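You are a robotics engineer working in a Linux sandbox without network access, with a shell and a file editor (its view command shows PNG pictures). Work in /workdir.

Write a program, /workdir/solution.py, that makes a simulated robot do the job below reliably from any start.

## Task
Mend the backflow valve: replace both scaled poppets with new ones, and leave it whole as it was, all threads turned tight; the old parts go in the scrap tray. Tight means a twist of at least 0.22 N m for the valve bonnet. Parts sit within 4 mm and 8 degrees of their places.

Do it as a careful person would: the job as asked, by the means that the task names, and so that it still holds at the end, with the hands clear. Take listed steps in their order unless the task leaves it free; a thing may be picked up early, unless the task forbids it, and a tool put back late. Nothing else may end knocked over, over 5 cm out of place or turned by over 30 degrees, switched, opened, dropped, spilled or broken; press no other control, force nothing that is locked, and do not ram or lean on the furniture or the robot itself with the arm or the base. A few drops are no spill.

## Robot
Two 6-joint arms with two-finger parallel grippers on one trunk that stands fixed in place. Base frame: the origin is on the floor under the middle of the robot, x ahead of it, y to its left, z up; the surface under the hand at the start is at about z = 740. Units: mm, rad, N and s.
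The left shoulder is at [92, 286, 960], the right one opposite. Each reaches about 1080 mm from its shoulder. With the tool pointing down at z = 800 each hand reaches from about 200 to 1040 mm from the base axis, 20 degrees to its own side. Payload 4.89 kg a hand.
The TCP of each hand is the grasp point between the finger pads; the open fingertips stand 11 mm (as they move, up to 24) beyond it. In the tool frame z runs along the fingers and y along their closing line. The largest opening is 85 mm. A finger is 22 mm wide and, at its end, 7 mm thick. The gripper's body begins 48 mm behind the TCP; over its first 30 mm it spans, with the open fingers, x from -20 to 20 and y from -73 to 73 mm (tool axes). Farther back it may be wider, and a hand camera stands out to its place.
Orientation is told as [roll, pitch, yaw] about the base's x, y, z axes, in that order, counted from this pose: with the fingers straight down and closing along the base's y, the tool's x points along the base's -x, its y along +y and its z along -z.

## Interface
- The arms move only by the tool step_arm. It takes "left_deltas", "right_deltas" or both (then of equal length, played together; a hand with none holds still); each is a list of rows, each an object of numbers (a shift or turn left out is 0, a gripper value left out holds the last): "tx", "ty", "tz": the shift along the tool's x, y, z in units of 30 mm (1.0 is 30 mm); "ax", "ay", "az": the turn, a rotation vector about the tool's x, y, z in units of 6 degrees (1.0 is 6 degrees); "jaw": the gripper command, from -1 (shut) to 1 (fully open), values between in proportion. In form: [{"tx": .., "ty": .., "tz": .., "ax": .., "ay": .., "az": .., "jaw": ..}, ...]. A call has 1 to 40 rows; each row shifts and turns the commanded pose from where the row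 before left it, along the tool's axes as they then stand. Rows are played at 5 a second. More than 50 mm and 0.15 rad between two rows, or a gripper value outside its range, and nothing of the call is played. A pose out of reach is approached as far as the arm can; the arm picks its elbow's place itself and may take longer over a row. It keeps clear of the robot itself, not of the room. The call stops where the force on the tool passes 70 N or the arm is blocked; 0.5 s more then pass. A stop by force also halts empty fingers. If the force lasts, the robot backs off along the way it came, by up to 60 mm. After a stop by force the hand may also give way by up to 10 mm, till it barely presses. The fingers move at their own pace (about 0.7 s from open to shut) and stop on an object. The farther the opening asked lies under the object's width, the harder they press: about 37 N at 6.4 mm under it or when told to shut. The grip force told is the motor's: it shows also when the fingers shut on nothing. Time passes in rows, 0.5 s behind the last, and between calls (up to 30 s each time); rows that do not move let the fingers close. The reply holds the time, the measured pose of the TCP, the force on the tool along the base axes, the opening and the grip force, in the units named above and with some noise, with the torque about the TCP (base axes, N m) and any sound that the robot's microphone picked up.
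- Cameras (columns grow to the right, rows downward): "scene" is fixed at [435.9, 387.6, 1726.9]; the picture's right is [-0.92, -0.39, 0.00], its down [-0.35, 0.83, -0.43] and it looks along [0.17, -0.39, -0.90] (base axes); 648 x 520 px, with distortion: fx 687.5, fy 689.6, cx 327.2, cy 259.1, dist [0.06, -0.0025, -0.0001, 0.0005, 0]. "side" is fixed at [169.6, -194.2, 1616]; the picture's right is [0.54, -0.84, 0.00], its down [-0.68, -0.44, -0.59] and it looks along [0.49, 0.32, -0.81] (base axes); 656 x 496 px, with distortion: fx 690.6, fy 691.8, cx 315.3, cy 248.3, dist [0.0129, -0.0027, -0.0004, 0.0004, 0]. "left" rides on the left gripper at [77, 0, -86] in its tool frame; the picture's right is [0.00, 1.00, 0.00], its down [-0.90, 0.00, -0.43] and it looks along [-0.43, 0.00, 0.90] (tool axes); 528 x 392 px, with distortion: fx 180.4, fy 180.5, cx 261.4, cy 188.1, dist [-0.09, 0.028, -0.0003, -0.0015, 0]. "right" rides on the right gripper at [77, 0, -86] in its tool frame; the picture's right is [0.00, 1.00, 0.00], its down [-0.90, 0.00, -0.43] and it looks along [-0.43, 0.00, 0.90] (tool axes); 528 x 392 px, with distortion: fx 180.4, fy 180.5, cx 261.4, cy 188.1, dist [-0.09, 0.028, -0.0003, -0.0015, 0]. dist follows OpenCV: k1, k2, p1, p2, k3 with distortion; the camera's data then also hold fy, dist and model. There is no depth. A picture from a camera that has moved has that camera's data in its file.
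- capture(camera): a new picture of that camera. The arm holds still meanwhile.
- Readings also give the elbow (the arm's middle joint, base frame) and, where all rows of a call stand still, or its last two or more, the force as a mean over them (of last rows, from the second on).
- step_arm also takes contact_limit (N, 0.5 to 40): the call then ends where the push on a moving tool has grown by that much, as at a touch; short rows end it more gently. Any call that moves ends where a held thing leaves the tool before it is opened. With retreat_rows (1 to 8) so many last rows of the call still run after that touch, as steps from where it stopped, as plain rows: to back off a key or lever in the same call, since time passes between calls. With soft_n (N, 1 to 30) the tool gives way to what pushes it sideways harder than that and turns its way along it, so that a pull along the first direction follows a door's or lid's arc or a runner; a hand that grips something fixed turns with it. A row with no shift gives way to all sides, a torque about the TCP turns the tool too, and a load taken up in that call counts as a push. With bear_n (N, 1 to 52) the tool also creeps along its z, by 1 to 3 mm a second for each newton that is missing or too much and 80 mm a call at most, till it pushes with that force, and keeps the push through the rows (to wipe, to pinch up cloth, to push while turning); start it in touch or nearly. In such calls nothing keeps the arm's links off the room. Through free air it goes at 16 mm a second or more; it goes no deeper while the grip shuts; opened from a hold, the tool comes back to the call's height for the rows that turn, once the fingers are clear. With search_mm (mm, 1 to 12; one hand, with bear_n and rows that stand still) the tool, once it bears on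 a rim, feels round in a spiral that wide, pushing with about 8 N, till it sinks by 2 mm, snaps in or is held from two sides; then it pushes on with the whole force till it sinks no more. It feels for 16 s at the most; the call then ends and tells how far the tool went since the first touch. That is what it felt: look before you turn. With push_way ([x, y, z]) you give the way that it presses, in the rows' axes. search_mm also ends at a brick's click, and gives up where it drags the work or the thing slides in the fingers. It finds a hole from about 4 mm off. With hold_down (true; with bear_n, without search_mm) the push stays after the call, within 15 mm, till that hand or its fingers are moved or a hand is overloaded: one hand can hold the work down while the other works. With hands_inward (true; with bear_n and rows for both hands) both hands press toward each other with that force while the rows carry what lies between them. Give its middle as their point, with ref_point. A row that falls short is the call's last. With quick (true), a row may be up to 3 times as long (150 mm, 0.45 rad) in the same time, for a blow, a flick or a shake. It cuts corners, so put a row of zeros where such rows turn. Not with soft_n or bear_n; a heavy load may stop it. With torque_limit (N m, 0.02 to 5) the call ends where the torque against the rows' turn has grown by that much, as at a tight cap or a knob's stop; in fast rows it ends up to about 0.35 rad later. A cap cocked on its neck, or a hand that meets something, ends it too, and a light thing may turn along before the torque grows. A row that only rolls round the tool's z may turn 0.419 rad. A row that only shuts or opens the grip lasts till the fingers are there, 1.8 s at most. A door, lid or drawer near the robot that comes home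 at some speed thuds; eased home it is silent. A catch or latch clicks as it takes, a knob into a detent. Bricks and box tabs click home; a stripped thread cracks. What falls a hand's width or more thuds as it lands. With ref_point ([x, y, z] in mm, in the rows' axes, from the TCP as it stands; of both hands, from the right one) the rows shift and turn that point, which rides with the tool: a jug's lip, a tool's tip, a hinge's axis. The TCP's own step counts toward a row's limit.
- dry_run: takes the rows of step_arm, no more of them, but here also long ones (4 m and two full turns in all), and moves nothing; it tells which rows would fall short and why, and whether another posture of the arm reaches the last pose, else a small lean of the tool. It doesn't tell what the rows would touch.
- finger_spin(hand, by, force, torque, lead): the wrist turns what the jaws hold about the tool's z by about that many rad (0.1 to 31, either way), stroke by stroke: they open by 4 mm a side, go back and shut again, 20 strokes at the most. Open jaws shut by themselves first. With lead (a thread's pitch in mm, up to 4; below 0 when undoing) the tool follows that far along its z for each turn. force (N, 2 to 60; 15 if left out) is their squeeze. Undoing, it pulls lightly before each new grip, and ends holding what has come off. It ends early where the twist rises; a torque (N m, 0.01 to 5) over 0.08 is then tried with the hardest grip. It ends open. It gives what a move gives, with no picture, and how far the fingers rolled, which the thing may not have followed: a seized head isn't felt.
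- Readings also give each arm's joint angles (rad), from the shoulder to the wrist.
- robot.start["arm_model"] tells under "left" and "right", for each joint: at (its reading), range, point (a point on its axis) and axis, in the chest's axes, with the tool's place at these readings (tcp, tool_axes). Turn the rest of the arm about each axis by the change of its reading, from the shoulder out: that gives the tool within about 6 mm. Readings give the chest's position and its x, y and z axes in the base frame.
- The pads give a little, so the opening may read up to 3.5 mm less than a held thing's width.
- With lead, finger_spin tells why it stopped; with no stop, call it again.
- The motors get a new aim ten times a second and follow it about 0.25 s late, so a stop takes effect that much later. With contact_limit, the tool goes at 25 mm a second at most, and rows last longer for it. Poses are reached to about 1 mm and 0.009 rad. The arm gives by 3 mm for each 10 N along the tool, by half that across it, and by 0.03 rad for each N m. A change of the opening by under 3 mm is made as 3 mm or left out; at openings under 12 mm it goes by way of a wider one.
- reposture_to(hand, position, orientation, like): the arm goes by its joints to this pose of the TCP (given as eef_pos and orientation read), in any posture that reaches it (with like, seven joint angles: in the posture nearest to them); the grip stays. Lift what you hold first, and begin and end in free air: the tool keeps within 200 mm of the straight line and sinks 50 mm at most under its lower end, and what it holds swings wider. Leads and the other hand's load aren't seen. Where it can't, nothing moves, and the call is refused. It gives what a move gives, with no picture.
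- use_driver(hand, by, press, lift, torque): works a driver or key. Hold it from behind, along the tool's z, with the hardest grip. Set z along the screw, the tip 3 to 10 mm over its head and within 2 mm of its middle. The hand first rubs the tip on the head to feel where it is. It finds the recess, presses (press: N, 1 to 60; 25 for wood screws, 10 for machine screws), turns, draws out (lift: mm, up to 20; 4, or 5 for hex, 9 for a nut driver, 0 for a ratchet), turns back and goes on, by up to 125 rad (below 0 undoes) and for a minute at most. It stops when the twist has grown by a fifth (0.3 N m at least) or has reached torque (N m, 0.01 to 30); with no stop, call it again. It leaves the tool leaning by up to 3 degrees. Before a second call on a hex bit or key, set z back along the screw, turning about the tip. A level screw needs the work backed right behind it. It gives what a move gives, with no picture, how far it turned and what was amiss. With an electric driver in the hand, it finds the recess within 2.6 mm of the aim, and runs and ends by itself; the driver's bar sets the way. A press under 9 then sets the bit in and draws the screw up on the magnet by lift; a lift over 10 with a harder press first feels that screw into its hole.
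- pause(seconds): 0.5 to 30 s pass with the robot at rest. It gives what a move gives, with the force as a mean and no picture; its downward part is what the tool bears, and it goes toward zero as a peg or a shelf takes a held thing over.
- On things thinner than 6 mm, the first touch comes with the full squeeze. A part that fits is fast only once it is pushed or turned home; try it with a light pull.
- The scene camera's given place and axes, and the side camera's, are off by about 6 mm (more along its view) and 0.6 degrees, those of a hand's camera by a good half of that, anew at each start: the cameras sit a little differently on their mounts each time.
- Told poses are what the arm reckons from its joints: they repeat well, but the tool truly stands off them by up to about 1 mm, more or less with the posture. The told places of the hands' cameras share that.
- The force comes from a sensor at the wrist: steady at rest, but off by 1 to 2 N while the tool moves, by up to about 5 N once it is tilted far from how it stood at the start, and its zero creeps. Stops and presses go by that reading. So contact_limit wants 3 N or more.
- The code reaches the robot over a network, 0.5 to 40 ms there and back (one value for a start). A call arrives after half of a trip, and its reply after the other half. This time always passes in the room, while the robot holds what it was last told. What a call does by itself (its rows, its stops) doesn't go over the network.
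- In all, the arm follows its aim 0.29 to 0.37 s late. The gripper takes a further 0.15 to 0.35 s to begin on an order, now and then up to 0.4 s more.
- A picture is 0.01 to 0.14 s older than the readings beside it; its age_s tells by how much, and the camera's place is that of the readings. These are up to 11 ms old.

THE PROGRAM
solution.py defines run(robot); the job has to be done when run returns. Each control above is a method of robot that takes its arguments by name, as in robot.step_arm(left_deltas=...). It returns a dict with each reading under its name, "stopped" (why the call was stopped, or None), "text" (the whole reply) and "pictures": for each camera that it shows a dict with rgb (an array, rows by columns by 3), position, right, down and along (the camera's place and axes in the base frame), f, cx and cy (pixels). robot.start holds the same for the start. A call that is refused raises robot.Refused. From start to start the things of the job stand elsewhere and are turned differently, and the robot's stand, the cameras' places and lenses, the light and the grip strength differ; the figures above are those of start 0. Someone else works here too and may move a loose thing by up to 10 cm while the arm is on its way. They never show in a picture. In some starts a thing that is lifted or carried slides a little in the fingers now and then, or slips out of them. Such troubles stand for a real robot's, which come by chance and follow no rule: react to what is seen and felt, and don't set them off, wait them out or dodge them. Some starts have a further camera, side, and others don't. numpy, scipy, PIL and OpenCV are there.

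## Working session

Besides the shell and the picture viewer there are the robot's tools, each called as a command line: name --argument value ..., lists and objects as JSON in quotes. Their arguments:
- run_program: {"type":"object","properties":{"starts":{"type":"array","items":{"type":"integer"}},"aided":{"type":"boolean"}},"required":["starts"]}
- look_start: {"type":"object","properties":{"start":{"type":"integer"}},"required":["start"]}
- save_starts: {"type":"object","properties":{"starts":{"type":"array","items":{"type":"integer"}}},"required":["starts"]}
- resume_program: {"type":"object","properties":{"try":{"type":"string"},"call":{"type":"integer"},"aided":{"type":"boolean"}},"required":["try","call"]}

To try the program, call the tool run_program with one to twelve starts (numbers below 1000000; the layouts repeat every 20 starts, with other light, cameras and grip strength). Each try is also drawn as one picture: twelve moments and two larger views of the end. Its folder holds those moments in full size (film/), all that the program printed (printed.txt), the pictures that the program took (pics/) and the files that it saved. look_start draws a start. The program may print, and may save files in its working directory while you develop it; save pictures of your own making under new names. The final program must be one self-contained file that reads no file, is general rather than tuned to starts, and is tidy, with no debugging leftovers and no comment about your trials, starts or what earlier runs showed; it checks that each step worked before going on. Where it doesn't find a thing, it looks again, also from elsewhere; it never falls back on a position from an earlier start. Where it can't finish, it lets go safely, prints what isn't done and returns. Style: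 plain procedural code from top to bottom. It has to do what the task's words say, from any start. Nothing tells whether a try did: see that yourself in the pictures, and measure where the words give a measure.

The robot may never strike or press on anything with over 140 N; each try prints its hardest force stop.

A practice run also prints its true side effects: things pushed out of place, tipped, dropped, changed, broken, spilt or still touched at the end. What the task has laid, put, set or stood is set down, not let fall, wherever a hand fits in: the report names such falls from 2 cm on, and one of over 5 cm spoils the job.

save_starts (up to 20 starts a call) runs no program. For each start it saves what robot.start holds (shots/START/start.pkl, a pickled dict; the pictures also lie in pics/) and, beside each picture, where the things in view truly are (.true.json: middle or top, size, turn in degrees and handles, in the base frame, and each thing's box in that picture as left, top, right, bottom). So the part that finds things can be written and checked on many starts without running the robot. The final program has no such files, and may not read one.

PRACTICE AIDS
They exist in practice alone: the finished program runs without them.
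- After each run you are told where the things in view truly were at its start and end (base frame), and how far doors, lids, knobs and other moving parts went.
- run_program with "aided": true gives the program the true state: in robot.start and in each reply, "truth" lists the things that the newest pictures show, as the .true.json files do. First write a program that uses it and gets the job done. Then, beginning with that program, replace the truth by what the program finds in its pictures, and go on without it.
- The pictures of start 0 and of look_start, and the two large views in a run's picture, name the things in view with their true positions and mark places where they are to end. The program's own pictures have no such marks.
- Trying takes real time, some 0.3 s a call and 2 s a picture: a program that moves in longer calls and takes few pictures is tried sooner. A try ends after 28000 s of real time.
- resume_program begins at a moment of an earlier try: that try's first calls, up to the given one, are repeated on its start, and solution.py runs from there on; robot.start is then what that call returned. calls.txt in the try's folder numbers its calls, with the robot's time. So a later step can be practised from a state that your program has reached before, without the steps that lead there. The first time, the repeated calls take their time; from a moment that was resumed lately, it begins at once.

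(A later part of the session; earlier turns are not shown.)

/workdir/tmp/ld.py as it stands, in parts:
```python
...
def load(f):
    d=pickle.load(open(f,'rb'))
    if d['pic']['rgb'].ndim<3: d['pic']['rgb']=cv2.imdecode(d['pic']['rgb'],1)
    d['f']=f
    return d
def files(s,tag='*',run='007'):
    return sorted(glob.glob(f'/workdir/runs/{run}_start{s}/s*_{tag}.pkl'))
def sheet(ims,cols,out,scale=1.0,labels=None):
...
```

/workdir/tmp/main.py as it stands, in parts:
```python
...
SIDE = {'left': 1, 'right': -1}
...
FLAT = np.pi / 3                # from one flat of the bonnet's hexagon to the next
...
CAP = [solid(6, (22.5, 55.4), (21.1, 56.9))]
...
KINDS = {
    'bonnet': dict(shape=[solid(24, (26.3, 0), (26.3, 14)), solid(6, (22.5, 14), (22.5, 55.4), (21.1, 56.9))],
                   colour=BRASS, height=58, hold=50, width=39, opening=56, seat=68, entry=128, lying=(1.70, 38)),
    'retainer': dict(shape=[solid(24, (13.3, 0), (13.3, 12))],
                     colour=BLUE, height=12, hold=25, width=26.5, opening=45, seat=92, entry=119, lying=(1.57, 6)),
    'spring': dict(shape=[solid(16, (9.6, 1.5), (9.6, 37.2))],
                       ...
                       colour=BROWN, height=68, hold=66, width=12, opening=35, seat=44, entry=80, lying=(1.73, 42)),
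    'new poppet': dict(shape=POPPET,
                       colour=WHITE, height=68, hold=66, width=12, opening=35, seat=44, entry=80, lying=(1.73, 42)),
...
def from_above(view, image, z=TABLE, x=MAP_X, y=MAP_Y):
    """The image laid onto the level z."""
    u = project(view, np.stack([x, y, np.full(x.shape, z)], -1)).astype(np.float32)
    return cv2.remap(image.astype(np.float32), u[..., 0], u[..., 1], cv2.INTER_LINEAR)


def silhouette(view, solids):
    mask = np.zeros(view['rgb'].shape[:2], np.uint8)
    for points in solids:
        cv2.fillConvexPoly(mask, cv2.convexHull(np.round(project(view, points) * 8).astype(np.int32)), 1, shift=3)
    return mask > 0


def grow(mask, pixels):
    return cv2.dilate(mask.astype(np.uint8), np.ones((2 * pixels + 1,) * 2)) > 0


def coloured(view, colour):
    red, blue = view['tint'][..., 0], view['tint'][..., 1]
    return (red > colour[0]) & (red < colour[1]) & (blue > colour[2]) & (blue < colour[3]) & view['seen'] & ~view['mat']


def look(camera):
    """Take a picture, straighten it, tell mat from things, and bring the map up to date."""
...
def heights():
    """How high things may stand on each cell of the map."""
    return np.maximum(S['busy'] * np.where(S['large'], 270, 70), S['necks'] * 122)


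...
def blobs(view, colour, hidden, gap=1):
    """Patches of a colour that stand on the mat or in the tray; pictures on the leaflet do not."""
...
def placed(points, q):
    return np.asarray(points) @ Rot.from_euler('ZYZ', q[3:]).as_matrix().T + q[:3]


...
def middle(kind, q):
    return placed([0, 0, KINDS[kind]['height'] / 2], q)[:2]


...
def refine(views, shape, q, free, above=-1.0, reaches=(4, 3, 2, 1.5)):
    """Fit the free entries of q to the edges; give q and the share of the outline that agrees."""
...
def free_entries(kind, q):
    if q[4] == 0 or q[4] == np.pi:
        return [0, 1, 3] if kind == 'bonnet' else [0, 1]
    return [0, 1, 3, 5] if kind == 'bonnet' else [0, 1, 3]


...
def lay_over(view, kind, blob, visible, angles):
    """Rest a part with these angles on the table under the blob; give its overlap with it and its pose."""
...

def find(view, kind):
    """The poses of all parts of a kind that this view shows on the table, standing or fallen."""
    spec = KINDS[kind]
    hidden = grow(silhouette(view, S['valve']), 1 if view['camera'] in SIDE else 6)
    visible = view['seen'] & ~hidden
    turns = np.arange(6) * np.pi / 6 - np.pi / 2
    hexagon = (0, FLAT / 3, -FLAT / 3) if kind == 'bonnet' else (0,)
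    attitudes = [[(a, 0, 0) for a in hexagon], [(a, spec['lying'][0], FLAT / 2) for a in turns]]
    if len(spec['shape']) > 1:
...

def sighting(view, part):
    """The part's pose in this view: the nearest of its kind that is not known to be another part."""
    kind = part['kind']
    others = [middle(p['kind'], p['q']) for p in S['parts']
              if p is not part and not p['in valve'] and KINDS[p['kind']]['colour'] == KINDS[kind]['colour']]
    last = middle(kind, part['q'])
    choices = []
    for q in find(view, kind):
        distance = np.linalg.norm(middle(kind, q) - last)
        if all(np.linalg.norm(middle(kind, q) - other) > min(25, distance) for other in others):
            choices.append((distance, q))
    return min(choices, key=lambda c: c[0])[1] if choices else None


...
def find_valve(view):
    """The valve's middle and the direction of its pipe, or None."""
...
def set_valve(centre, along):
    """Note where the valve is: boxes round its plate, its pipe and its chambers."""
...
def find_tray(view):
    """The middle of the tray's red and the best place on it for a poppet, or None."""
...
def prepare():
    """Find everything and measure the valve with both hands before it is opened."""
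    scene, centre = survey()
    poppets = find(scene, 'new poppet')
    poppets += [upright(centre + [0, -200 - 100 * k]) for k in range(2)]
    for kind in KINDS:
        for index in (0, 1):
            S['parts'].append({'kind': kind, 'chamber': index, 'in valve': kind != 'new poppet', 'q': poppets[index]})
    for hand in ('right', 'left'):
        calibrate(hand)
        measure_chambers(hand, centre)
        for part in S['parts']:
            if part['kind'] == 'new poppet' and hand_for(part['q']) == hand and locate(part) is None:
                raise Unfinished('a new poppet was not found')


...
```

```bash
cd /workdir; cat tmp/aid.py; cat tmp/ld.py
```

```text
import numpy as np, cv2, pickle
from scipy.spatial.transform import Rotation as Rot

R0 = np.diag([-1.0, 1.0, -1.0])
S = {'aim': {}, 'n': 0}
T = 740.0

def pose(h):
    r = S['r']
    return np.array(r[h + '_eef_pos'], float), Rot.from_euler('xyz', r[h + '_orientation']).as_matrix() @ R0

def down(yaw=0.0, pitch=0.0):
    return (Rot.from_euler('z', yaw) * Rot.from_euler('y', pitch)).as_matrix() @ R0

def show(tag, h, err=None):
    r = S['r']
    t = [l for l in r['text'].split('\n') if not l.startswith(('left_', 'right_', 'chest', 'clock')) and 'joints allow' not in l]
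    print(tag, h[0], r['clock'], 'p', r[h + '_eef_pos'], 'o', r[h + '_orientation'], 'F', r[h + '_contact_force'], 'T', r[h + '_torque'][2], 'w', r[h + '_grip_width'], 'g', r[h + '_grasp_force'], '' if err is None else 'e %s' % np.round(err, 1), '|', ' / '.join(t).replace('the commanded pose now lies on', '..').replace('the force on the tool changed by as much as was asked', 'touch')[:250])

def play(h, rows, goal, tag, **kw):
    p, R = S['aim'][h]
    for i in range(0, len(rows), 40):
        S['r'] = S['robot'].step_arm(**{h + '_deltas': rows[i:i + 40]}, **kw)
        if S['r']['stopped']: break
    q, Q = pose(h)
    p1, R1 = goal
    e = q - p1
    rv = Rot.from_matrix(Q @ R1.T).as_rotvec()
    if S['r']['stopped'] and np.linalg.norm(rv) < 0.02 and 'torque' not in S['r']['stopped']:
        S['aim'][h] = (q, R1)
    elif S['r']['stopped'] or np.linalg.norm(e) > 4 or np.linalg.norm(rv) > 0.03:
        S['aim'][h] = (q, Q)
    elif tag == 'mv':
        S['aim'][h] = (p1 + 0.25 * e, Rot.from_rotvec(0.15 * rv).as_matrix() @ R1)
    else:
        S['aim'][h] = (p1, R1)
    show(tag, h, e)
    return S['r']['stopped']

def move(h, p1, R1=None, step=45.0, jaw=None, tag='mv', **kw):
    p, R = S['aim'][h]
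    p1 = np.array(p1, float); R1 = down() if R1 is None else R1
    rv = Rot.from_matrix(R.T @ R1).as_rotvec()
    n = max(1, int(np.ceil(max(np.linalg.norm(p1 - p) / step, np.linalg.norm(rv) / 0.14))))
    s = np.linspace(0, 1, n + 1)
    if np.linalg.norm(p1 - p) / n > 10 and 'contact_limit' not in kw:
        s = np.r_[s[:-1], 1 - 0.3 / n, 1 - 0.05 / n, 1]
    rows = []
    for a, b in zip(s, s[1:]):
        t = (R @ Rot.from_rotvec(rv * a).as_matrix()).T @ (p1 - p) * (b - a) / 30
        w = rv * (b - a) / np.radians(6)
        rows.append(dict(zip(('tx', 'ty', 'tz', 'ax', 'ay', 'az'), map(float, np.r_[t, w]))))
    if jaw is not None:
        rows[0]['jaw'] = jaw / 42.5 - 1
    return play(h, rows, (p1, R1), tag, **kw)

def twist(h, ang, dz=0.0, per=0.41, **kw):
    n = int(np.ceil(abs(ang) / per))
    p, R = S['aim'][h]
    rows = [dict(az=float(-ang / n / np.radians(6)), tz=float(-dz / n / 30))] * n
    return play(h, rows, (p + [0, 0, dz], Rot.from_euler('z', ang).as_matrix() @ R), 'tw %.2f' % ang, **kw)

def grip(h, w):
    S['r'] = S['robot'].step_arm(**{h + '_deltas': [{'jaw': w / 42.5 - 1}]})
    show('grip %s' % w, h)
    return S['r'][h + '_grip_width']

def snap(c, name):
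    r = S['robot'].capture(camera=c)
    S['n'] += 1
    pic = dict(r['pictures'][c]); pic['rgb'] = cv2.imencode('.png', pic['rgb'])[1]
    pickle.dump({'pic': pic, 'state': {k: v for k, v in S['r'].items() if k not in ('pictures',)}, 'truth': r.get('truth'), 'cam': c}, open('s%03d_%s.pkl' % (S['n'], name), 'wb'))
    for t in r['truth']:
        S['seen'].setdefault(t['name'], [])
    S['truth'] = r['truth']
    return r['truth']

def nearest(name, p):
    c = [t for t in S['truth'] if t['name'] == name]
    return min(c, key=lambda t: np.linalg.norm(np.array(t['centre'])[:len(p)] - p)) if c else None

def yaw_of(h):
    return S['r'][h + '_orientation'][2]

def turn_to(h, yaw):
    a = yaw - yaw_of(h)
    if abs(a) > 0.15: twist(h, a)

def room(h):
    j = S['r'][h + '_joint angles'][6]
    return (-3.0 - j, 3.0 - j) if h == 'left' else (j - 3.0, j + 3.0)

# name: height, TCP above foot, opening
K = {'valve bonnet': (58, 50, 56), 'spring retainer': (12, 25, 45), 'valve spring': (40, 48, 40), 'scaled poppet': (68, 66, 35), 'poppet': (68, 66, 35)}
CARRY = 922

def inhand(h, name, tag):
    snap(h, tag + '_' + name.split()[-1])
    p, R = pose(h)
    t = nearest(name, p)
    if t:
        d = R.T @ (np.array(t['centre']) - p)
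        print('   HELD', tag, name, np.round(d, 1), 'tilt', t['tilt'], 'yaw', t['yaw'], 'w', S['r'][h + '_grip_width'])
    if S['r'][h + '_grip_width'] < 5:
        print('   LOST', name, t)
        snap('scene', 'lost')
        t = nearest(name, p); print('   LOST at', t)
        S['r'] = S['robot'].pause(seconds=2); show('pause', h)
        snap('scene', 'lost'); snap(h, 'lost'); print('   LOST at', nearest(name, p))
        raise RuntimeError('lost')

def pick(h, name, xy, foot):
    H, up, w = K[name]
    xy = np.array(xy, float)
    for i in range(4):
        move(h, [*xy, CARRY], jaw=w)
        snap(h, 'high_' + name.split()[-1])
        t = nearest(name, xy)
        new = np.array(t['centre'][:2])
        if np.linalg.norm(new - xy) > 3: print('   MOVED high', name, xy, t)
        xy = new
        move(h, [*xy, min(CARRY - 10, foot + H + 45)])
        snap(h, 'low_' + name.split()[-1])
        t = nearest(name, xy)
        new = np.array(t['centre'][:2])
        if np.linalg.norm(new - xy) > 3:
            print('   MOVED low', name, xy, t); xy = new; continue
        R = down(0)
        if name == 'valve bonnet':
            R = down(np.radians((t['yaw'] + 90 + 30) % 60 - 30))
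        move(h, [*xy, foot + up], R)
        snap(h, 'at_' + name.split()[-1])
        if grip(h, 0) > 5: break
        print('   MISSED', name)
        grip(h, w)
    inhand(h, name, 'grip')
    move(h, [*xy, CARRY], R)
    inhand(h, name, 'lift')

def put(h, name, xy, foot, lead=6):
    H, up, w = K[name]
    move(h, [*xy, CARRY])
    inhand(h, name, 'over')
    move(h, [*xy, foot + up + lead])
    inhand(h, name, 'hover')
    move(h, [*xy, foot + up - 4], step=4, contact_limit=4, tag='dn')
    d = pose(h)[0][2] - foot - up
    print('   PUT', name, 'dz', round(d, 1))
    if d > 5:
        z = pose(h)[0][2]
        S['r'] = S['robot'].step_arm(**{h + '_deltas': [{}] * 3}, bear_n=6, search_mm=3); show('search', h)
        S['aim'][h] = (pose(h)[0], S['aim'][h][1])
        move(h, [*pose(h)[0][:2], foot + up - 4], step=4, contact_limit=4, tag='dn')
        print('   PUT again', name, 'dz', round(pose(h)[0][2] - foot - up, 1))
    if name == 'valve bonnet' and foot > 800: return
    grip(h, w)
    move(h, [*xy, foot + H + 45])
    snap(h, 'put_' + name.split()[-1])
    print('   STANDS', nearest(name, np.array([*xy, foot + H / 2])))
    move(h, [*xy, CARRY])

def unscrew(h, xy):
    move(h, [*xy, 895], jaw=56); snap(h, 'bonnet_tight')
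    lo, hi = room(h)
    k = np.ceil(lo / (np.pi / 3))
    twist(h, k * np.pi / 3)
    move(h, [*xy, 852], down(k * np.pi / 3))
    total = 0
    while True:
        grip(h, 0)
        a = min(room(h)[1], 1250 / 57.3 - total)
        twist(h, a, dz=a / np.pi); total += a
        if total > 1249 / 57.3: break
        grip(h, 56)
        twist(h, np.ceil(room(h)[0] / (np.pi / 3)) * np.pi / 3)
    p, R = S['aim'][h]
    st = move(h, p + [0, 0, 8], R, step=4, contact_limit=12, tag='pull')
    inhand(h, 'valve bonnet', 'grip')
    move(h, [*xy, CARRY], R)
    twist(h, np.mean(room(h)))
    inhand(h, 'valve bonnet', 'lift')

def screw(h, xy):
    total = 0
    for i in range(9):
        a = room(h)[0]
        st = twist(h, a, dz=a / np.pi, torque_limit=0.25)
        total += a
        if st: break
        grip(h, 56)
        snap(h, 'screwing'); print('   turned', round(total, 2), nearest('valve bonnet', np.array(xy)))
        twist(h, np.floor(room(h)[1] / (np.pi / 3)) * np.pi / 3)
        grip(h, 0)
    if room(h)[0] > -0.8:
        grip(h, 56); twist(h, np.pi / 3); grip(h, 0)
    twist(h, -0.7, per=0.03, torque_limit=0.6)
    twist(h, -0.02)
    grip(h, 56)
    move(h, [*xy, 895], S['aim'][h][1])
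    twist(h, np.mean(room(h)))
    move(h, [*xy, 895]); snap(h, 'bonnet_done'); print('   DONE', nearest('valve bonnet', np.array(xy)))
    move(h, [*xy, CARRY])

def calib(h, mid):
    move(h, [*mid, 980]); snap(h, 'cal')
    move(h, [*mid, 895]); snap(h, 'cal')
    for a in (1.57, -3.14, 1.57):
        twist(h, a); snap(h, 'cal')
    move(h, [*mid, CARRY])

def run(robot):
    S['robot'] = robot; S['r'] = robot.start; S['seen'] = {}
    for h in ('left', 'right'): S['aim'][h] = (pose(h)[0], down())
    tr = robot.start['truth']
    ch = sorted([np.array(t['centre'][:2]) for t in tr if t['name'] == 'valve bonnet'], key=lambda p: p[1])
    new = [np.array(t['centre'][:2]) for t in tr if t['name'] == 'poppet']
    tray = np.array([t['centre'][:2] for t in tr if t['name'] == 'scrap tray'][0])
    mid = np.mean(ch, 0)
    L, Rr = 'left', 'right'
    rest = {L: [450, 450, 1000], Rr: [450, -450, 1000]}
    spots = [np.array([mid[0] - dx, mid[1] + dy]) for dx in (140, 240) for dy in (0, 100, 200, 300)]
    spots = [s for s in spots if min(np.linalg.norm(s - n) for n in new) > 95][:6]
    try:
        move(L, rest[L]); calib(Rr, mid); move(Rr, rest[Rr]); snap('scene', 'scene'); calib(L, mid)
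        for i in (0, 1):
            unscrew(L, ch[i]); put(L, 'valve bonnet', spots[i], T)
        for i in (0, 1):
            pick(L, 'spring retainer', ch[i], 832); put(L, 'spring retainer', spots[2 + i], T)
            pick(L, 'valve spring', ch[i], 792); put(L, 'valve spring', spots[4 + i], T)
            pick(L, 'scaled poppet', ch[i], 784)
            move(L, [*tray, CARRY]); snap(L, 'tray'); t = nearest('scrap tray', tray); print('   TRAY', tray, t['centre'], t['yaw']); tray = np.array(t['centre'][:2])
            put(L, 'scaled poppet', tray + [0, 70 * i - 35], 744)
        move(L, rest[L])
        for i in (0, 1):
            pick(Rr, 'poppet', new[i], T); put(Rr, 'poppet', ch[i], 784, 34)
        move(Rr, rest[Rr])
        for name, k, foot, lead in (('valve spring', 4, 792, 63), ('spring retainer', 2, 832, 25)):
            for i in (0, 1):
                move(L, [*ch[i], 897]); snap(L, 'stem'); st = np.array(nearest('poppet', ch[i])['centre'][:2]); move(L, [*ch[i], CARRY])
                pick(L, name, spots[k + i], T); put(L, name, st, foot, lead)
        for i in (0, 1):
            pick(L, 'valve bonnet', spots[i], T); put(L, 'valve bonnet', ch[i], 808, 50); screw(L, ch[i])
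        move(L, rest[L])
    except RuntimeError as e:
        print('gave up', e)
import pickle,glob,cv2,numpy as np
def load(f):
    d=pickle.load(open(f,'rb'))
    if d['pic']['rgb'].ndim<3: d['pic']['rgb']=cv2.imdecode(d['pic']['rgb'],1)
    d['f']=f
    return d
def files(s,tag='*',run='007'):
    return sorted(glob.glob(f'/workdir/runs/{run}_start{s}/s*_{tag}.pkl'))
def sheet(ims,cols,out,scale=1.0,labels=None):
    ims=[cv2.resize(i,None,fx=scale,fy=scale,interpolation=cv2.INTER_CUBIC if scale>1 else cv2.INTER_AREA) for i in ims]
    h=max(i.shape[0] for i in ims); w=max(i.shape[1] for i in ims)
    rows=(len(ims)+cols-1)//cols
    G=np.zeros((rows*h,cols*w,3),np.uint8)
    for k,i in enumerate(ims):
        i=np.ascontiguousarray(i)
        if labels: cv2.putText(i,str(labels[k]),(3,13),0,0.45,(255,255,0),1)
        G[k//cols*h:k//cols*h+i.shape[0],k%cols*w:k%cols*w+i.shape[1]]=i
    cv2.imwrite(out,G[...,::-1])
```

```bash
cd /workdir/tmp; cat > fk.py <<'E'
import sys,pickle,time,numpy as np,cv2,importlib
sys.path.insert(0,'/workdir/tmp')
import ld, main as M
S=M.S
CAL=pickle.load(open('/workdir/tmp/cal.pkl','rb'))
class Fake:
    def capture(self,camera): return {'pictures':{camera:self.pic}}
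F=Fake()
def reset():
    S.clear()
    S.update({'robot':F,'now':None,'held':None,'working':None,'mapped':False,'mount':{},'chambers':{},'tight level':{},'parts':[],'stem':[np.zeros(2)]*2,
      'busy':np.ones(M.MAP_X.shape,bool),'large':np.zeros(M.MAP_X.shape,bool),'necks':np.zeros(M.MAP_X.shape,bool)})
def see(f):
    d=ld.load(f); F.pic=d['pic']; S['now']=d['state']
    return M.look(d['cam']),d
E
cat > u1.py <<'E'
from fk import *
ims=[]
for s in range(1,13):
    reset()
    t0=time.time()
    v,d=see(ld.files(s,'scene')[0])
    S['mapped']=True
    tr=d['truth']
    ch=np.mean([t['centre'][:2] for t in tr if t['name']=='valve bonnet'],0)
    tray=[t['centre'][:2] for t in tr if t['name']=='scrap tray'][0]
    val=M.find_valve(v); ty=M.find_tray(v)
    M.set_valve(*val)
    pp=M.find(v,'new poppet')
    tp=[np.array(t['centre'][:2]) for t in tr if t['name']=='poppet']
    scene=v
    things = ~scene['mat'] & scene['seen'] & ~M.grow(M.coloured(scene, M.RED), 5) & ~M.grow(M.silhouette(scene, S['valve']), 10)
    things = cv2.morphologyEx((M.from_above(scene, things) > 0.5).astype(np.uint8), cv2.MORPH_OPEN, np.ones((15, 15)))
    S['large'] = M.grow(things, 3)
    print(s,np.round(val[0]-ch),np.round(val[1],2),np.round(ty[0]-tray),np.round(ty[1]-tray),[ (np.round(min((q[:2]-p for p in tp),key=np.linalg.norm)).tolist(),round(q[4],1)) for q in pp],round(time.time()-t0,2))
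    h=M.heights()
    ims.append(np.dstack([np.clip(h,0,255)[::-1,::-1].astype(np.uint8)]*3))
ld.sheet(ims,4,'c.png',1.0)
E
python u1.py
```

```text
1 [14.  2.] [-0.  1.] [17.  1.] [-23. -23.] [([17.0, -1.0], np.float64(0.0)), ([24.0, 638.0], np.float64(1.7)), ([17.0, 2.0], np.float64(0.0))] 0.33
2 [-12.   8.] [-0.01  1.  ] [-16.   2.] [-55. -23.] [([-4.0, 8.0], np.float64(0.0)), ([-3.0, 7.0], np.float64(0.0))] 0.17
3 [-9.  0.] [-0.  1.] [-11.  -4.] [-47. -33.] [([-3.0, 1.0], np.float64(0.0)), ([-3.0, -1.0], np.float64(0.0))] 0.16
4 [ 2. 14.] [0. 1.] [ 8. 15.] [-31. -11.] [([5.0, 12.0], np.float64(0.0)), ([4.0, 13.0], np.float64(0.0))] 0.19
5 [-20.   2.] [-0.01  1.  ] [-19.   1.] [-59. -23.] [([-16.0, -0.0], np.float64(0.0)), ([-17.0, 1.0], np.float64(0.0))] 0.21
6 [8. 5.] [0.01 1.  ] [11. -3.] [-27. -29.] [([15.0, 4.0], np.float64(0.0)), ([13.0, 7.0], np.float64(0.0))] 0.22
7 [-10.   6.] [0.01 1.  ] [-9.  1.] [-47. -25.] [([-8.0, 5.0], np.float64(0.0)), ([-5.0, 5.0], np.float64(0.0))] 0.18
8 [2. 4.] [0. 1.] [5. 0.] [-35. -23.] [([7.0, 4.0], np.float64(0.0)), ([6.0, 3.0], np.float64(0.0))] 0.26
9 [-2. -3.] [0. 1.] [ 4. -5.] [-33. -29.] [([2.0, -5.0], np.float64(0.0)), ([3.0, -4.0], np.float64(0.0))] 0.18
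10 [-14.   8.] [0.02 1.  ] [-11.   5.] [-51. -23.] [([-11.0, 7.0], np.float64(0.0)), ([-12.0, 8.0], np.float64(0.0))] 0.26
11 [ 1. -2.] [-0.02  1.  ] [ 3. -4.] [-37. -29.] [([8.0, -3.0], np.float64(0.0)), ([8.0, -4.0], np.float64(0.0))] 0.25
12 [-9.  3.] [-0.  1.] [-8.  1.] [-47. -23.] [([-4.0, 0.0], np.float64(0.0)), ([-2.0, 3.0], np.float64(0.0))] 0.2
```

View /workdir/tmp/c.png

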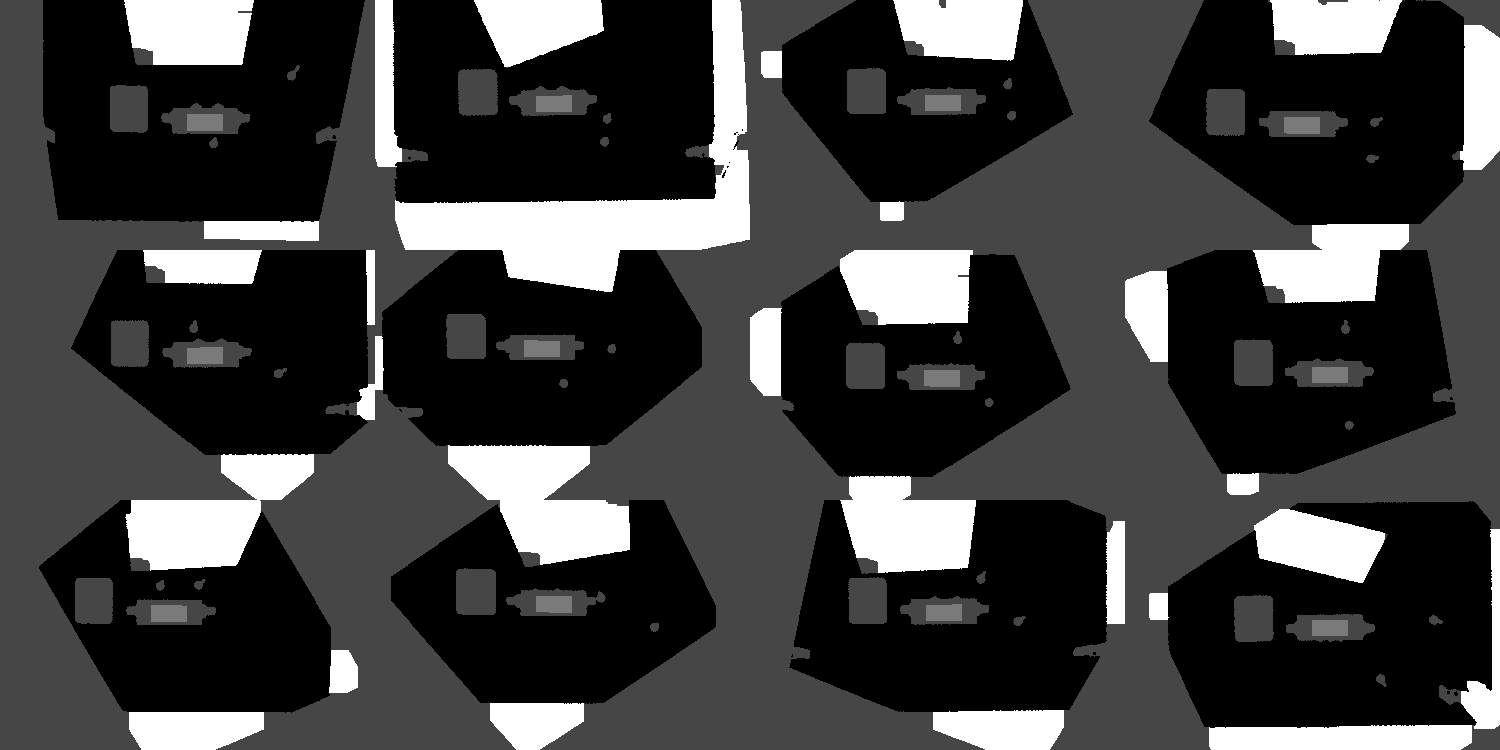

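```bash
cd /workdir/tmp; python -c "
import ld
ld.sheet([ld.load(ld.files(s,'scene')[0])['pic']['rgb'] for s in (1,2,3,4)],2,'c2.png',1.0)"
```

```text
(no output)
```

View /workdir/tmp/c2.png

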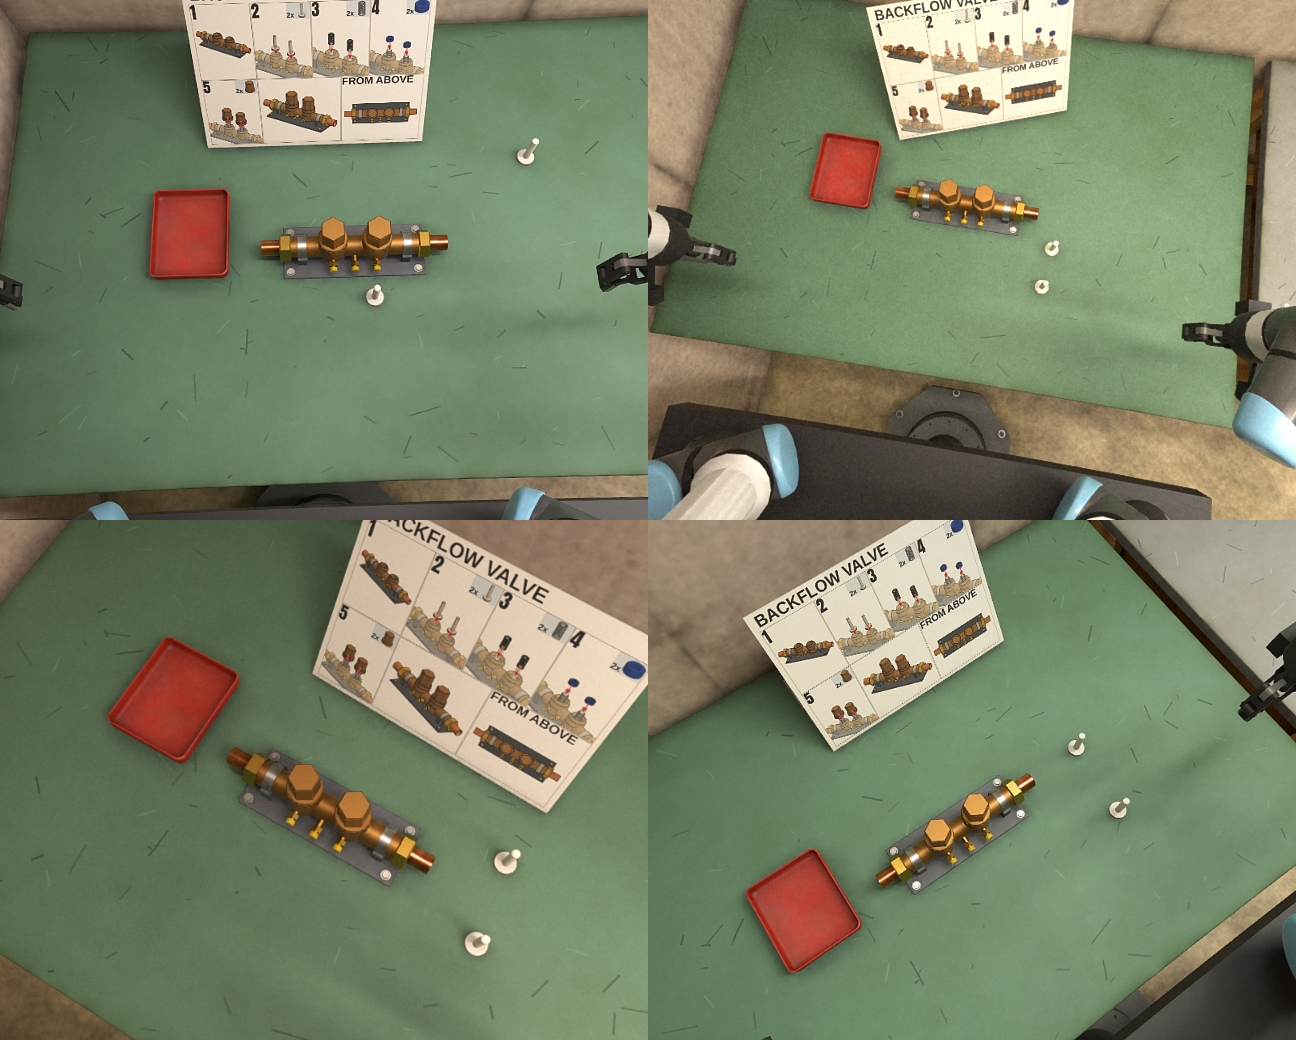

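```bash
cd /workdir/tmp; cat > u2.py <<'E'
from fk import *
from collections import defaultdict
NAME={'bonnet':'valve bonnet','retainer':'spring retainer','spring':'valve spring','new poppet':'poppet'}
res=defaultdict(list)
for s in range(1,13):
    reset()
    v,d=see(ld.files(s,'scene')[0]); S['mapped']=True
    ch=sorted([np.array(t['centre'][:2]) for t in d['truth'] if t['name']=='valve bonnet'],key=lambda p:p[1])
    M.set_valve(np.mean(ch,0),(ch[1]-ch[0])/78)
    for h in M.SIDE: S['mount'][h]=CAL[(s,h)][0]
    for f in ld.files(s,'high_*')+ld.files(s,'put_*'):
        v,d=see(f)
        p=np.array(d['state'][d['cam']+'_eef_pos'])
        for kind,name in NAME.items():
            t0=time.time()
            qs=M.find(v,kind); dt=time.time()-t0
            tr=[t for t in d['truth'] if (t['name']==name or (M.KINDS[kind]['colour']==M.WHITE and t['name'] in('poppet','valve spring') and 0)) and t['centre'][2]<780]
            used=set()
            for q in qs:
                m=M.middle(kind,q)
                t=min(tr,key=lambda t:np.linalg.norm(np.array(t['centre'][:2])-m)) if tr else None
                e=np.linalg.norm(np.array(t['centre'][:2])-m) if t else 999
                if e<15 and q[4]==0: used.add(id(t)); res[kind].append((np.linalg.norm(m-p[:2]),e,dt))
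                else:
                    o=min(d['truth'],key=lambda t:np.linalg.norm(np.array(t['centre'][:2])-m))
                    print('FALSE',s,f.split('/')[-1],kind,np.round(q,1),'dist',round(np.linalg.norm(m-p[:2])),'near',o['name'],round(np.linalg.norm(np.array(o['centre'][:2])-m)))
            for t in tr:
                dist=np.linalg.norm(np.array(t['centre'][:2])-p[:2])
                if id(t) not in used and dist<30: print('MISS',s,f.split('/')[-1],kind,round(dist))
for k,r in res.items():
    r=np.array(r); n=r[:,0]<30
    print(k,len(r),n.sum(),'near e',np.round(np.percentile(r[n,1],[50,90,100]),1),'far',np.round(np.percentile(r[~n,1],[50,90,100]),1),'dt',np.round(np.percentile(r[:,2],[50,100]),2))
E
time python u2.py > o1; grep -c FALSE o1; grep -v FALSE o1; grep FALSE o1 | awk '{print $4,$5,$(NF-2),$(NF-1)}' | sed 's/\[.*\. / /' | sort | uniq -c | sort -rn | head -20; grep FALSE o1 | shuf -n 25 --random-source=main.py
```

```text
0Traceback (most recent call last):
  File "/workdir/tmp/u2.py", line 25, in <module>
    o=min(d['truth'],key=lambda t:np.linalg.norm(np.array(t['centre'][:2])-m))
  File "/workdir/tmp/u2.py", line 25, in <lambda>
    o=min(d['truth'],key=lambda t:np.linalg.norm(np.array(t['centre'][:2])-m))
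                                                          ~^^^^^^^^^^
KeyError: 'centre'

real	0m1.863s
user	0m2.021s
sys	0m0.064s
```

```bash
cd /workdir/tmp; sed -i "s/o=min(d\['truth'\],key/o=min([t for t in d['truth'] if 'centre' in t],key/" u2.py; time python u2.py > o1; grep -c FALSE o1; grep -v FALSE o1;  grep FALSE o1 | shuf -n 25 --random-source=main.py
```

```text
143
bonnet 392 47 near e [0.5 0.8 1.1] far [1.  1.9 6.9] dt [0.25 0.32]
new poppet 104 24 near e [0.8 1.1 1.5] far [1.4 6.8 9.6] dt [0.11 0.22]
retainer 222 49 near e [0.6 1.1 1.5] far [1.2 2.2 3.4] dt [0.06 0.08]
spring 85 48 near e [0.5 1.4 2. ] far [1.3 2.9 3.9] dt [0.07 0.13]
FALSE 10 s074_high_poppet.pkl spring [ 594.8 -381.3  740.     0.     0.     0. ] dist 7 near poppet 7
FALSE 10 s049_high_retainer.pkl spring [ 7.245e+02 -1.897e+02  7.495e+02 -1.000e+00  1.600e+00  5.000e-01] dist 274 near poppet 48
FALSE 8 s031_put_retainer.pkl bonnet [ 4.465e+02 -6.910e+01  7.969e+02 -3.000e-01  3.100e+00  0.000e+00] dist 194 near valve bonnet 11
FALSE 3 s056_put_retainer.pkl bonnet [5.546e+02 5.420e+01 7.679e+02 1.800e+00 1.700e+00 3.000e-01] dist 192 near valve bonnet 9
FALSE 5 s031_put_retainer.pkl bonnet [ 5.555e+02 -9.940e+01  7.679e+02  1.700e+00  1.700e+00  3.000e-01] dist 196 near valve bonnet 6
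FALSE 4 s057_high_spring.pkl spring [ 4.385e+02 -2.449e+02  7.495e+02 -0.000e+00  1.600e+00  5.000e-01] dist 338 near poppet 3
FALSE 5 s074_high_poppet.pkl spring [ 613.9 -358.6  740.     0.     0.     0. ] dist 7 near poppet 7
FALSE 9 s039_put_spring.pkl new poppet [410.4  74.7 740.    0.    0.    0. ] dist 5 near valve spring 5
FALSE 6 s031_put_retainer.pkl bonnet [5.518e+02 1.485e+02 7.679e+02 1.700e+00 1.700e+00 3.000e-01] dist 198 near valve bonnet 7
FALSE 2 s064_put_spring.pkl new poppet [4.463e+02 2.570e+01 7.571e+02 1.000e-01 1.700e+00 5.000e-01] dist 100 near valve spring 25
FALSE 3 s073_put_poppet.pkl spring [ 7.186e+02  6.236e+02  7.495e+02 -0.000e+00  1.600e+00  5.000e-01] dist 313 near scaled poppet 314
FALSE 4 s081_put_poppet.pkl spring [ 4.696e+02 -2.342e+02  7.495e+02 -1.900e+00  1.600e+00  5.000e-01] dist 273 near poppet 6
FALSE 6 s082_high_poppet.pkl spring [ 6.751e+02 -2.152e+02  7.495e+02  3.000e-01  1.600e+00  5.000e-01] dist 6 near poppet 7
FALSE 7 s064_put_spring.pkl new poppet [ 3.464e+02 -2.790e+01  7.571e+02  2.000e-01  1.700e+00  5.000e-01] dist 98 near valve spring 25
FALSE 2 s057_high_spring.pkl spring [ 541.  -171.7  740.     0.     0.     0. ] dist 281 near poppet 10
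FALSE 10 s064_put_spring.pkl new poppet [4.447e+02 2.520e+01 7.571e+02 2.000e-01 1.700e+00 5.000e-01] dist 94 near valve spring 23
FALSE 4 s017_put_bonnet.pkl spring [ 453.2 -243.   740.     0.     0.     0. ] dist 268 near poppet 8
FALSE 4 s017_put_bonnet.pkl new poppet [ 4.564e+02 -2.300e+02  7.571e+02 -1.600e+00  1.700e+00  5.000e-01] dist 289 near poppet 15
FALSE 11 s056_put_retainer.pkl bonnet [5.026e+02 5.150e+01 7.679e+02 1.700e+00 1.700e+00 3.000e-01] dist 194 near valve bonnet 8
FALSE 10 s031_put_retainer.pkl bonnet [5.484e+02 2.300e+00 7.679e+02 1.600e+00 1.700e+00 3.000e-01] dist 194 near valve bonnet 9
FALSE 2 s082_high_poppet.pkl new poppet [4.654e+02 2.110e+01 7.571e+02 2.800e+00 1.700e+00 5.000e-01] dist 292 near valve spring 22
FALSE 7 s073_put_poppet.pkl spring [6.260e+02 6.237e+02 7.495e+02 0.000e+00 1.600e+00 5.000e-01] dist 314 near scaled poppet 314
FALSE 4 s064_put_spring.pkl new poppet [ 3.486e+02  1.343e+02  7.571e+02 -7.000e-01  1.700e+00  5.000e-01] dist 23 near valve spring 23
FALSE 5 s082_high_poppet.pkl spring [795.  -22.9 740.    0.    0.    0. ] dist 7 near poppet 7
FALSE 1 s118_high_retainer.pkl new poppet [ 1.977e+02 -1.187e+02  7.571e+02  1.700e+00  1.700e+00  5.000e-01] dist 160 near spring retainer 161
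real	1m36.573s
user	1m36.789s
sys	0m1.020s
```

```bash
cd /workdir/tmp; python - <<'E'
s=open('main.py').read()
old=s[s.index("def find(view, kind):"):s.index("def sighting(view, part):")]
new='''def explain(view, kind, blob, visible):
    """The pose, standing or fallen, in which a part of this kind best matches the blob, and how well."""
    spec = KINDS[kind]
    turns = np.arange(6) * np.pi / 6 - np.pi / 2
    hexagon = (0, FLAT / 3, -FLAT / 3) if kind == 'bonnet' else (0,)
    attitudes = [[(a, 0, 0) for a in hexagon], [(a, spec['lying'][0], FLAT / 2) for a in turns]]
    if len(spec['shape']) > 1:
        attitudes.append([(a + np.pi, spec['lying'][0], FLAT / 2) for a in turns])
    if kind == 'bonnet':
        attitudes.append([(a, np.pi, 0) for a in hexagon])
    choices = [(0.0, None)]
    for angles in attitudes:
        overlap, q = max((lay_over(view, kind, blob, visible, a) for a in angles), key=lambda r: r[0])
        if overlap > 0.4:
            q, fit = refine([view], spec['shape'], q, free_entries(kind, q))
            mask = silhouette(view, [placed(points, q) for points in spec['shape']]) & visible
            overlap = (mask & blob).sum() / (mask | blob).sum()
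            if overlap > 0.45:
                choices.append((overlap + fit + 0.05 * (q[4] == 0), q))
    return max(choices, key=lambda c: c[0])


def find(view, kind):
    """The poses of all parts of a kind that this view shows on the table."""
    colour = KINDS[kind]['colour']
    rivals = [other for other in KINDS if other != kind and KINDS[other]['colour'] == colour]
    hidden = grow(silhouette(view, S['valve']), 1 if view['camera'] in SIDE else 6)
    visible = view['seen'] & ~hidden
    poses = []
    for blob in blobs(view, colour, hidden):
        overlap, q = lay_over(view, kind, blob, visible, (0, 0, 0))
        if overlap > 0.2 and 260 < q[0] < 950 and abs(q[1]) < 600:
            score, q = explain(view, kind, blob, visible)
            if score > 1.05 and all(explain(view, other, blob, visible)[0] < score + 0.1 for other in rivals):
                poses.append(q)
    return poses


'''
s=s.replace(old,new)
s=s.replace("""    poppets = find(scene, 'new poppet')
""","""    poppets = [q for q in find(scene, 'new poppet') if q[4] == 0]
""")
open('main.py','w').write(s)
E
time python u2.py > o1; grep -c FALSE o1; grep -v FALSE o1;  grep FALSE o1 | awk '{for(i=1;i<=NF;i++) if($i=="dist" && $(i+1)<150) print}' | head -20; python u1.py | cut -c1-200
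```

```text
58
bonnet 392 47 near e [0.5 0.8 1.1] far [1.  1.9 6.9] dt [0.27 0.36]
new poppet 104 24 near e [0.8 1.1 1.5] far [1.4 6.8 9.6] dt [0.17 0.29]
retainer 222 49 near e [0.6 1.1 1.5] far [1.2 2.2 3.4] dt [0.07 0.08]
spring 85 48 near e [0.5 1.4 2. ] far [1.3 2.9 3.9] dt [0.17 0.36]
FALSE 1 s031_put_retainer.pkl bonnet [4.643e+02 1.761e+02 7.679e+02 4.300e+00 1.700e+00 5.000e-01] dist 75 near valve bonnet 26
1 [14.  2.] [-0.  1.] [17.  1.] [-23. -23.] [([17.0, -1.0], np.float64(0.0)), ([24.0, 638.0], np.float64(1.7)), ([17.0, 2.0], np.float64(0.0))] 0.45
2 [-12.   8.] [-0.01  1.  ] [-16.   2.] [-55. -23.] [([-4.0, 8.0], np.float64(0.0)), ([-3.0, 7.0], np.float64(0.0))] 0.24
3 [-9.  0.] [-0.  1.] [-11.  -4.] [-47. -33.] [([-3.0, 1.0], np.float64(0.0)), ([-3.0, -1.0], np.float64(0.0))] 0.24
4 [ 2. 14.] [0. 1.] [ 8. 15.] [-31. -11.] [([5.0, 12.0], np.float64(0.0)), ([4.0, 13.0], np.float64(0.0))] 0.28
5 [-20.   2.] [-0.01  1.  ] [-19.   1.] [-59. -23.] [([-16.0, -0.0], np.float64(0.0)), ([-17.0, 1.0], np.float64(0.0))] 0.31
6 [8. 5.] [0.01 1.  ] [11. -3.] [-27. -29.] [([15.0, 4.0], np.float64(0.0)), ([13.0, 7.0], np.float64(0.0))] 0.3
7 [-10.   6.] [0.01 1.  ] [-9.  1.] [-47. -25.] [([-8.0, 5.0], np.float64(0.0)), ([-5.0, 5.0], np.float64(0.0))] 0.26
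8 [2. 4.] [0. 1.] [5. 0.] [-35. -23.] [([7.0, 4.0], np.float64(0.0)), ([6.0, 3.0], np.float64(0.0))] 0.29
9 [-2. -3.] [0. 1.] [ 4. -5.] [-33. -29.] [([2.0, -5.0], np.float64(0.0)), ([3.0, -4.0], np.float64(0.0))] 0.26
10 [-14.   8.] [0.02 1.  ] [-11.   5.] [-51. -23.] [([-11.0, 7.0], np.float64(0.0)), ([-12.0, 8.0], np.float64(0.0))] 0.27
11 [ 1. -2.] [-0.02  1.  ] [ 3. -4.] [-37. -29.] [([8.0, -3.0], np.float64(0.0)), ([8.0, -4.0], np.float64(0.0))] 0.33
12 [-9.  3.] [-0.  1.] [-8.  1.] [-47. -23.] [([-4.0, 0.0], np.float64(0.0)), ([-2.0, 3.0], np.float64(0.0))] 0.29
real	1m53.011s
user	1m53.464s
sys	0m1.012s
```

```bash
cd /workdir/tmp; cat > tail.py <<'E'


# ================================================================ DEV
import pickle, traceback, time
DEV = {'n': 0, 'log': None, 'truth': None}
np.set_printoptions(suppress=True, precision=1, linewidth=200)


def log(*a):
    if DEV['log'] is None:
        DEV['log'] = open('log.txt', 'w')
    print(*a, file=DEV['log'], flush=True)


class Spy:
    def __init__(self, robot):
        self.r = robot
        self.start = robot.start
        self.Refused = robot.Refused
        self.calls = 0

    def __getattr__(self, name):
        def call(**kw):
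            r = getattr(self.r, name)(**kw)
            self.calls += 1
            who = '>'.join(f.name for f in traceback.extract_stack()[:-1] if f.name in NAMES)
            if name == 'capture':
                DEV['n'] += 1
                pic = dict(r['pictures'][kw['camera']]); pic['rgb'] = cv2.imencode('.png', pic['rgb'])[1]
                tag = who.split('>')[-1]
                pickle.dump({'pic': pic, 'state': {k: v for k, v in S['now'].items() if k != 'pictures'}, 'truth': r.get('truth'), 'cam': kw['camera'], 'who': who,
                             'mount': dict(S['mount']), 'held': S['held'], 'valve': S.get('valve')}, open('s%03d_%s.pkl' % (DEV['n'], tag), 'wb'))
                DEV['truth'] = r.get('truth')
                log('#%d' % self.calls, 'PIC', DEV['n'], kw['camera'], who)
            elif name == 'dry_run':
                log('#%d' % self.calls, 'DRY', r['text'][:100])
            else:
                h = 'right' if 'right_deltas' in kw else 'left'
                t = [l for l in r['text'].split('\n') if not l.startswith(('left_', 'right_', 'chest', 'clock')) and 'joints allow' not in l]
                log('#%d' % self.calls, who[-40:], h[0], r['clock'], 'p', r[h + '_eef_pos'], 'o', r[h + '_orientation'], 'j', r[h + '_joint angles'][6], 'F', r[h + '_contact_force'], 'T', r[h + '_torque'][2], 'w', r[h + '_grip_width'], '|',
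                    ' / '.join(t).replace('the commanded pose now lies on', '..').replace('the force on the tool changed by as much as was asked', 'touch')[:160])
            return r
        return call


NAMES = {'survey', 'calibrate', 'measure_chambers', 'see_cap', 'locate', 'put_on_table', 'stand_up', 'take_from_table', 'take_from_valve', 'put_in_tray', 'put_in_valve',
         'grip_cap', 'wind_back', 'unscrew', 'screw_on', 'leave', 'rest', 'grasp', 'release', 'travel', 'lose'}
TN = {'bonnet': 'valve bonnet', 'retainer': 'spring retainer', 'spring': 'valve spring', 'new poppet': 'poppet', 'old poppet': 'scaled poppet'}


def near(kind, xy):
    c = [t for t in DEV['truth'] or [] if t['name'] == TN[kind]]
    if not c:
        return ''
    t = min(c, key=lambda t: np.linalg.norm(np.array(t['centre'][:2]) - xy[:2]))
    return 'truth-d %s z %s tilt %s yaw %s' % (np.array(t['centre'][:2]) - xy[:2], t['centre'][2], t['tilt'], t['yaw'])


def spy(name, after):
    f = globals()[name]

    def g(*a, **k):
        r = f(*a, **k)
        after(r, *a, **k)
        return r
    globals()[name] = g


spy('sighting', lambda q, view, part: log('   SIGHT', part['kind'], part['chamber'], None if q is None else (q[:3], np.degrees(q[3:]), near(part['kind'], middle(part['kind'], q)))))
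spy('see_cap', lambda r, hand, xy, levels: log('   CAP', None if r[0] is None else (r[0][:3], np.degrees(r[0][3]).round(1), near('bonnet', r[0]))))
spy('calibrate', lambda r, hand: log('   MOUNT', hand, S['mount'][hand]))
spy('measure_chambers', lambda r, hand, c: log('   CHAMBERS', hand, S['chambers'][hand], S['tight level'][hand], [near('bonnet', c) for c in S['chambers'][hand]]))
spy('refine', lambda r, views, shape, q, free, above=-1, reaches=None: log('   fit', r[0][:3], np.degrees(r[0][3:]), round(r[1], 2)) if traceback.extract_stack()[-3].name in ('take_from_table', 'put_in_valve', 'see_cap') else None)
spy('shows', lambda r, *a: log('   shows', round(float(r), 2)))
spy('match_marks', lambda r, *a: log('   marks', len(r)))
spy('put_in_valve', lambda r, hand: log('   INVALVE', r, S['stem']))
spy('grasp', lambda r, hand, part, e=None: log('   GRASP', part['kind'], part['chamber'], S['held']['width'], S['held']['points'].mean(0)))
_run = run
_print = print


def print(*a, **k):
    _print(*a, **k)
    if 'file' not in k:
        log('PRINT', *a)


def run(robot):
    t0 = time.process_time()
    try:
        _run(Spy(robot))
    except Exception:
        print(traceback.format_exc()[-900:])
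    print('clock', S['now']['clock'], 'cpu', round(time.process_time() - t0), 'pics', DEV['n'])
E
cat > mk.sh <<'E'
#!/bin/bash
cd /workdir; cat tmp/main.py tmp/tail.py $1 > solution.py; python -c "import solution"
E
chmod +x mk.sh; ./mk.sh; python -m pyflakes main.py 2>&1 | head
```

```text
python3.13: No module named pyflakes
```

run_program --starts '[13,14]' --aided true

```text
start 13: the program ran to its end; ended at 502 s after 356 calls; force stops 0; side effects: none; picture: runs/009_start13/film.png
truly, at the start (base frame, mm): poppet middle [554.0, -64.0, 774.0], turned 124.0 degrees; poppet middle [553.0, -358.0, 774.0], turned -39.0 degrees; valve bonnet middle [645.0, 14.0, 831.0], turned -90.0 degrees; valve bonnet middle [645.0, -64.0, 831.0], turned -90.0 degrees; scrap top [685.0, 275.0, 744.0], turned -90.0 degrees; scrap tray middle [685.0, 275.0, 752.0], turned -90.0 degrees
truly, at the end (base frame, mm): poppet middle [554.0, -64.0, 774.0], turned 124.0 degrees; valve spring middle [448.0, 198.0, 760.0], turned -91.0 degrees; spring retainer middle [408.0, 117.0, 746.0], turned -90.0 degrees; poppet middle [646.0, -65.0, 818.0], turned -38.0 degrees; valve spring middle [432.0, -47.0, 760.0], turned -90.0 degrees; spring retainer middle [411.0, 38.0, 746.0], turned -90.0 degrees; valve bonnet middle [496.0, 110.0, 769.0], turned -90.0 degrees; valve bonnet middle [496.0, 18.0, 769.0], turned -90.0 degrees; scaled poppet middle [691.0, 298.0, 778.0], turned -90.0 degrees; scaled poppet middle [648.0, 254.0, 778.0], turned -90.0 degrees; scrap top [685.0, 275.0, 744.0], turned -90.0 degrees
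the new poppet is not seen in its place
the new poppet is not seen in its place
the new poppet is not seen in its place
the new poppet is not seen in its place
the new poppet is not seen in its place
the new poppet is not seen in its place
the new poppet is not seen in its place
the new poppet is not seen in its place
stopped: the new poppet of chamber 1 could not be handled
not done: new poppet 1: g; new poppet 2: g; spring 1: g; spring 2: g; retainer 1: g; retainer 2: g; bonnet 1: screw on; bonnet 2: screw on
clock 502.5 cpu 7 pics 58

start 14: the program ran to its end; ended at 4 s after 2 calls; force stops 0; side effects: none; picture: runs/009_start14/film.png
truly, at the start (base frame, mm): poppet middle [545.0, -123.0, 774.0], turned 150.0 degrees; poppet middle [607.0, -163.0, 774.0], turned 69.0 degrees; valve bonnet middle [695.0, -36.0, 831.0], turned -90.0 degrees; valve bonnet middle [695.0, -114.0, 831.0], turned -90.0 degrees; scrap top [735.0, 225.0, 744.0], turned -90.0 degrees; scrap tray middle [735.0, 225.0, 752.0], turned -90.0 degrees
truly, at the end (base frame, mm): poppet middle [545.0, -123.0, 774.0], turned 150.0 degrees; poppet middle [607.0, -163.0, 774.0], turned 69.0 degrees; valve bonnet middle [695.0, -36.0, 831.0], turned -90.0 degrees; valve bonnet middle [695.0, -114.0, 831.0], turned -90.0 degrees; scrap top [735.0, 225.0, 744.0], turned -90.0 degrees
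stopped: the arm was stopped: stopped in row 9 (left hand): the arm was blocked (forearm on something outside); the commanded pose is now the measured one
not done: bonnet 1: put on table; bonnet 2: put on table; retainer 1: put on table; retainer 2: put on table; spring 1: put on table; spring 2: put on table; old poppet 1: put in tray; old poppet 2: put in tray; new poppet 1: g; new poppet 2: g; spring 1: g; spring 2: g; retainer 1: g; retainer 2: g; bonnet 1: screw on; bonnet 2: screw on
clock 4.3 cpu 0 pics 0
```

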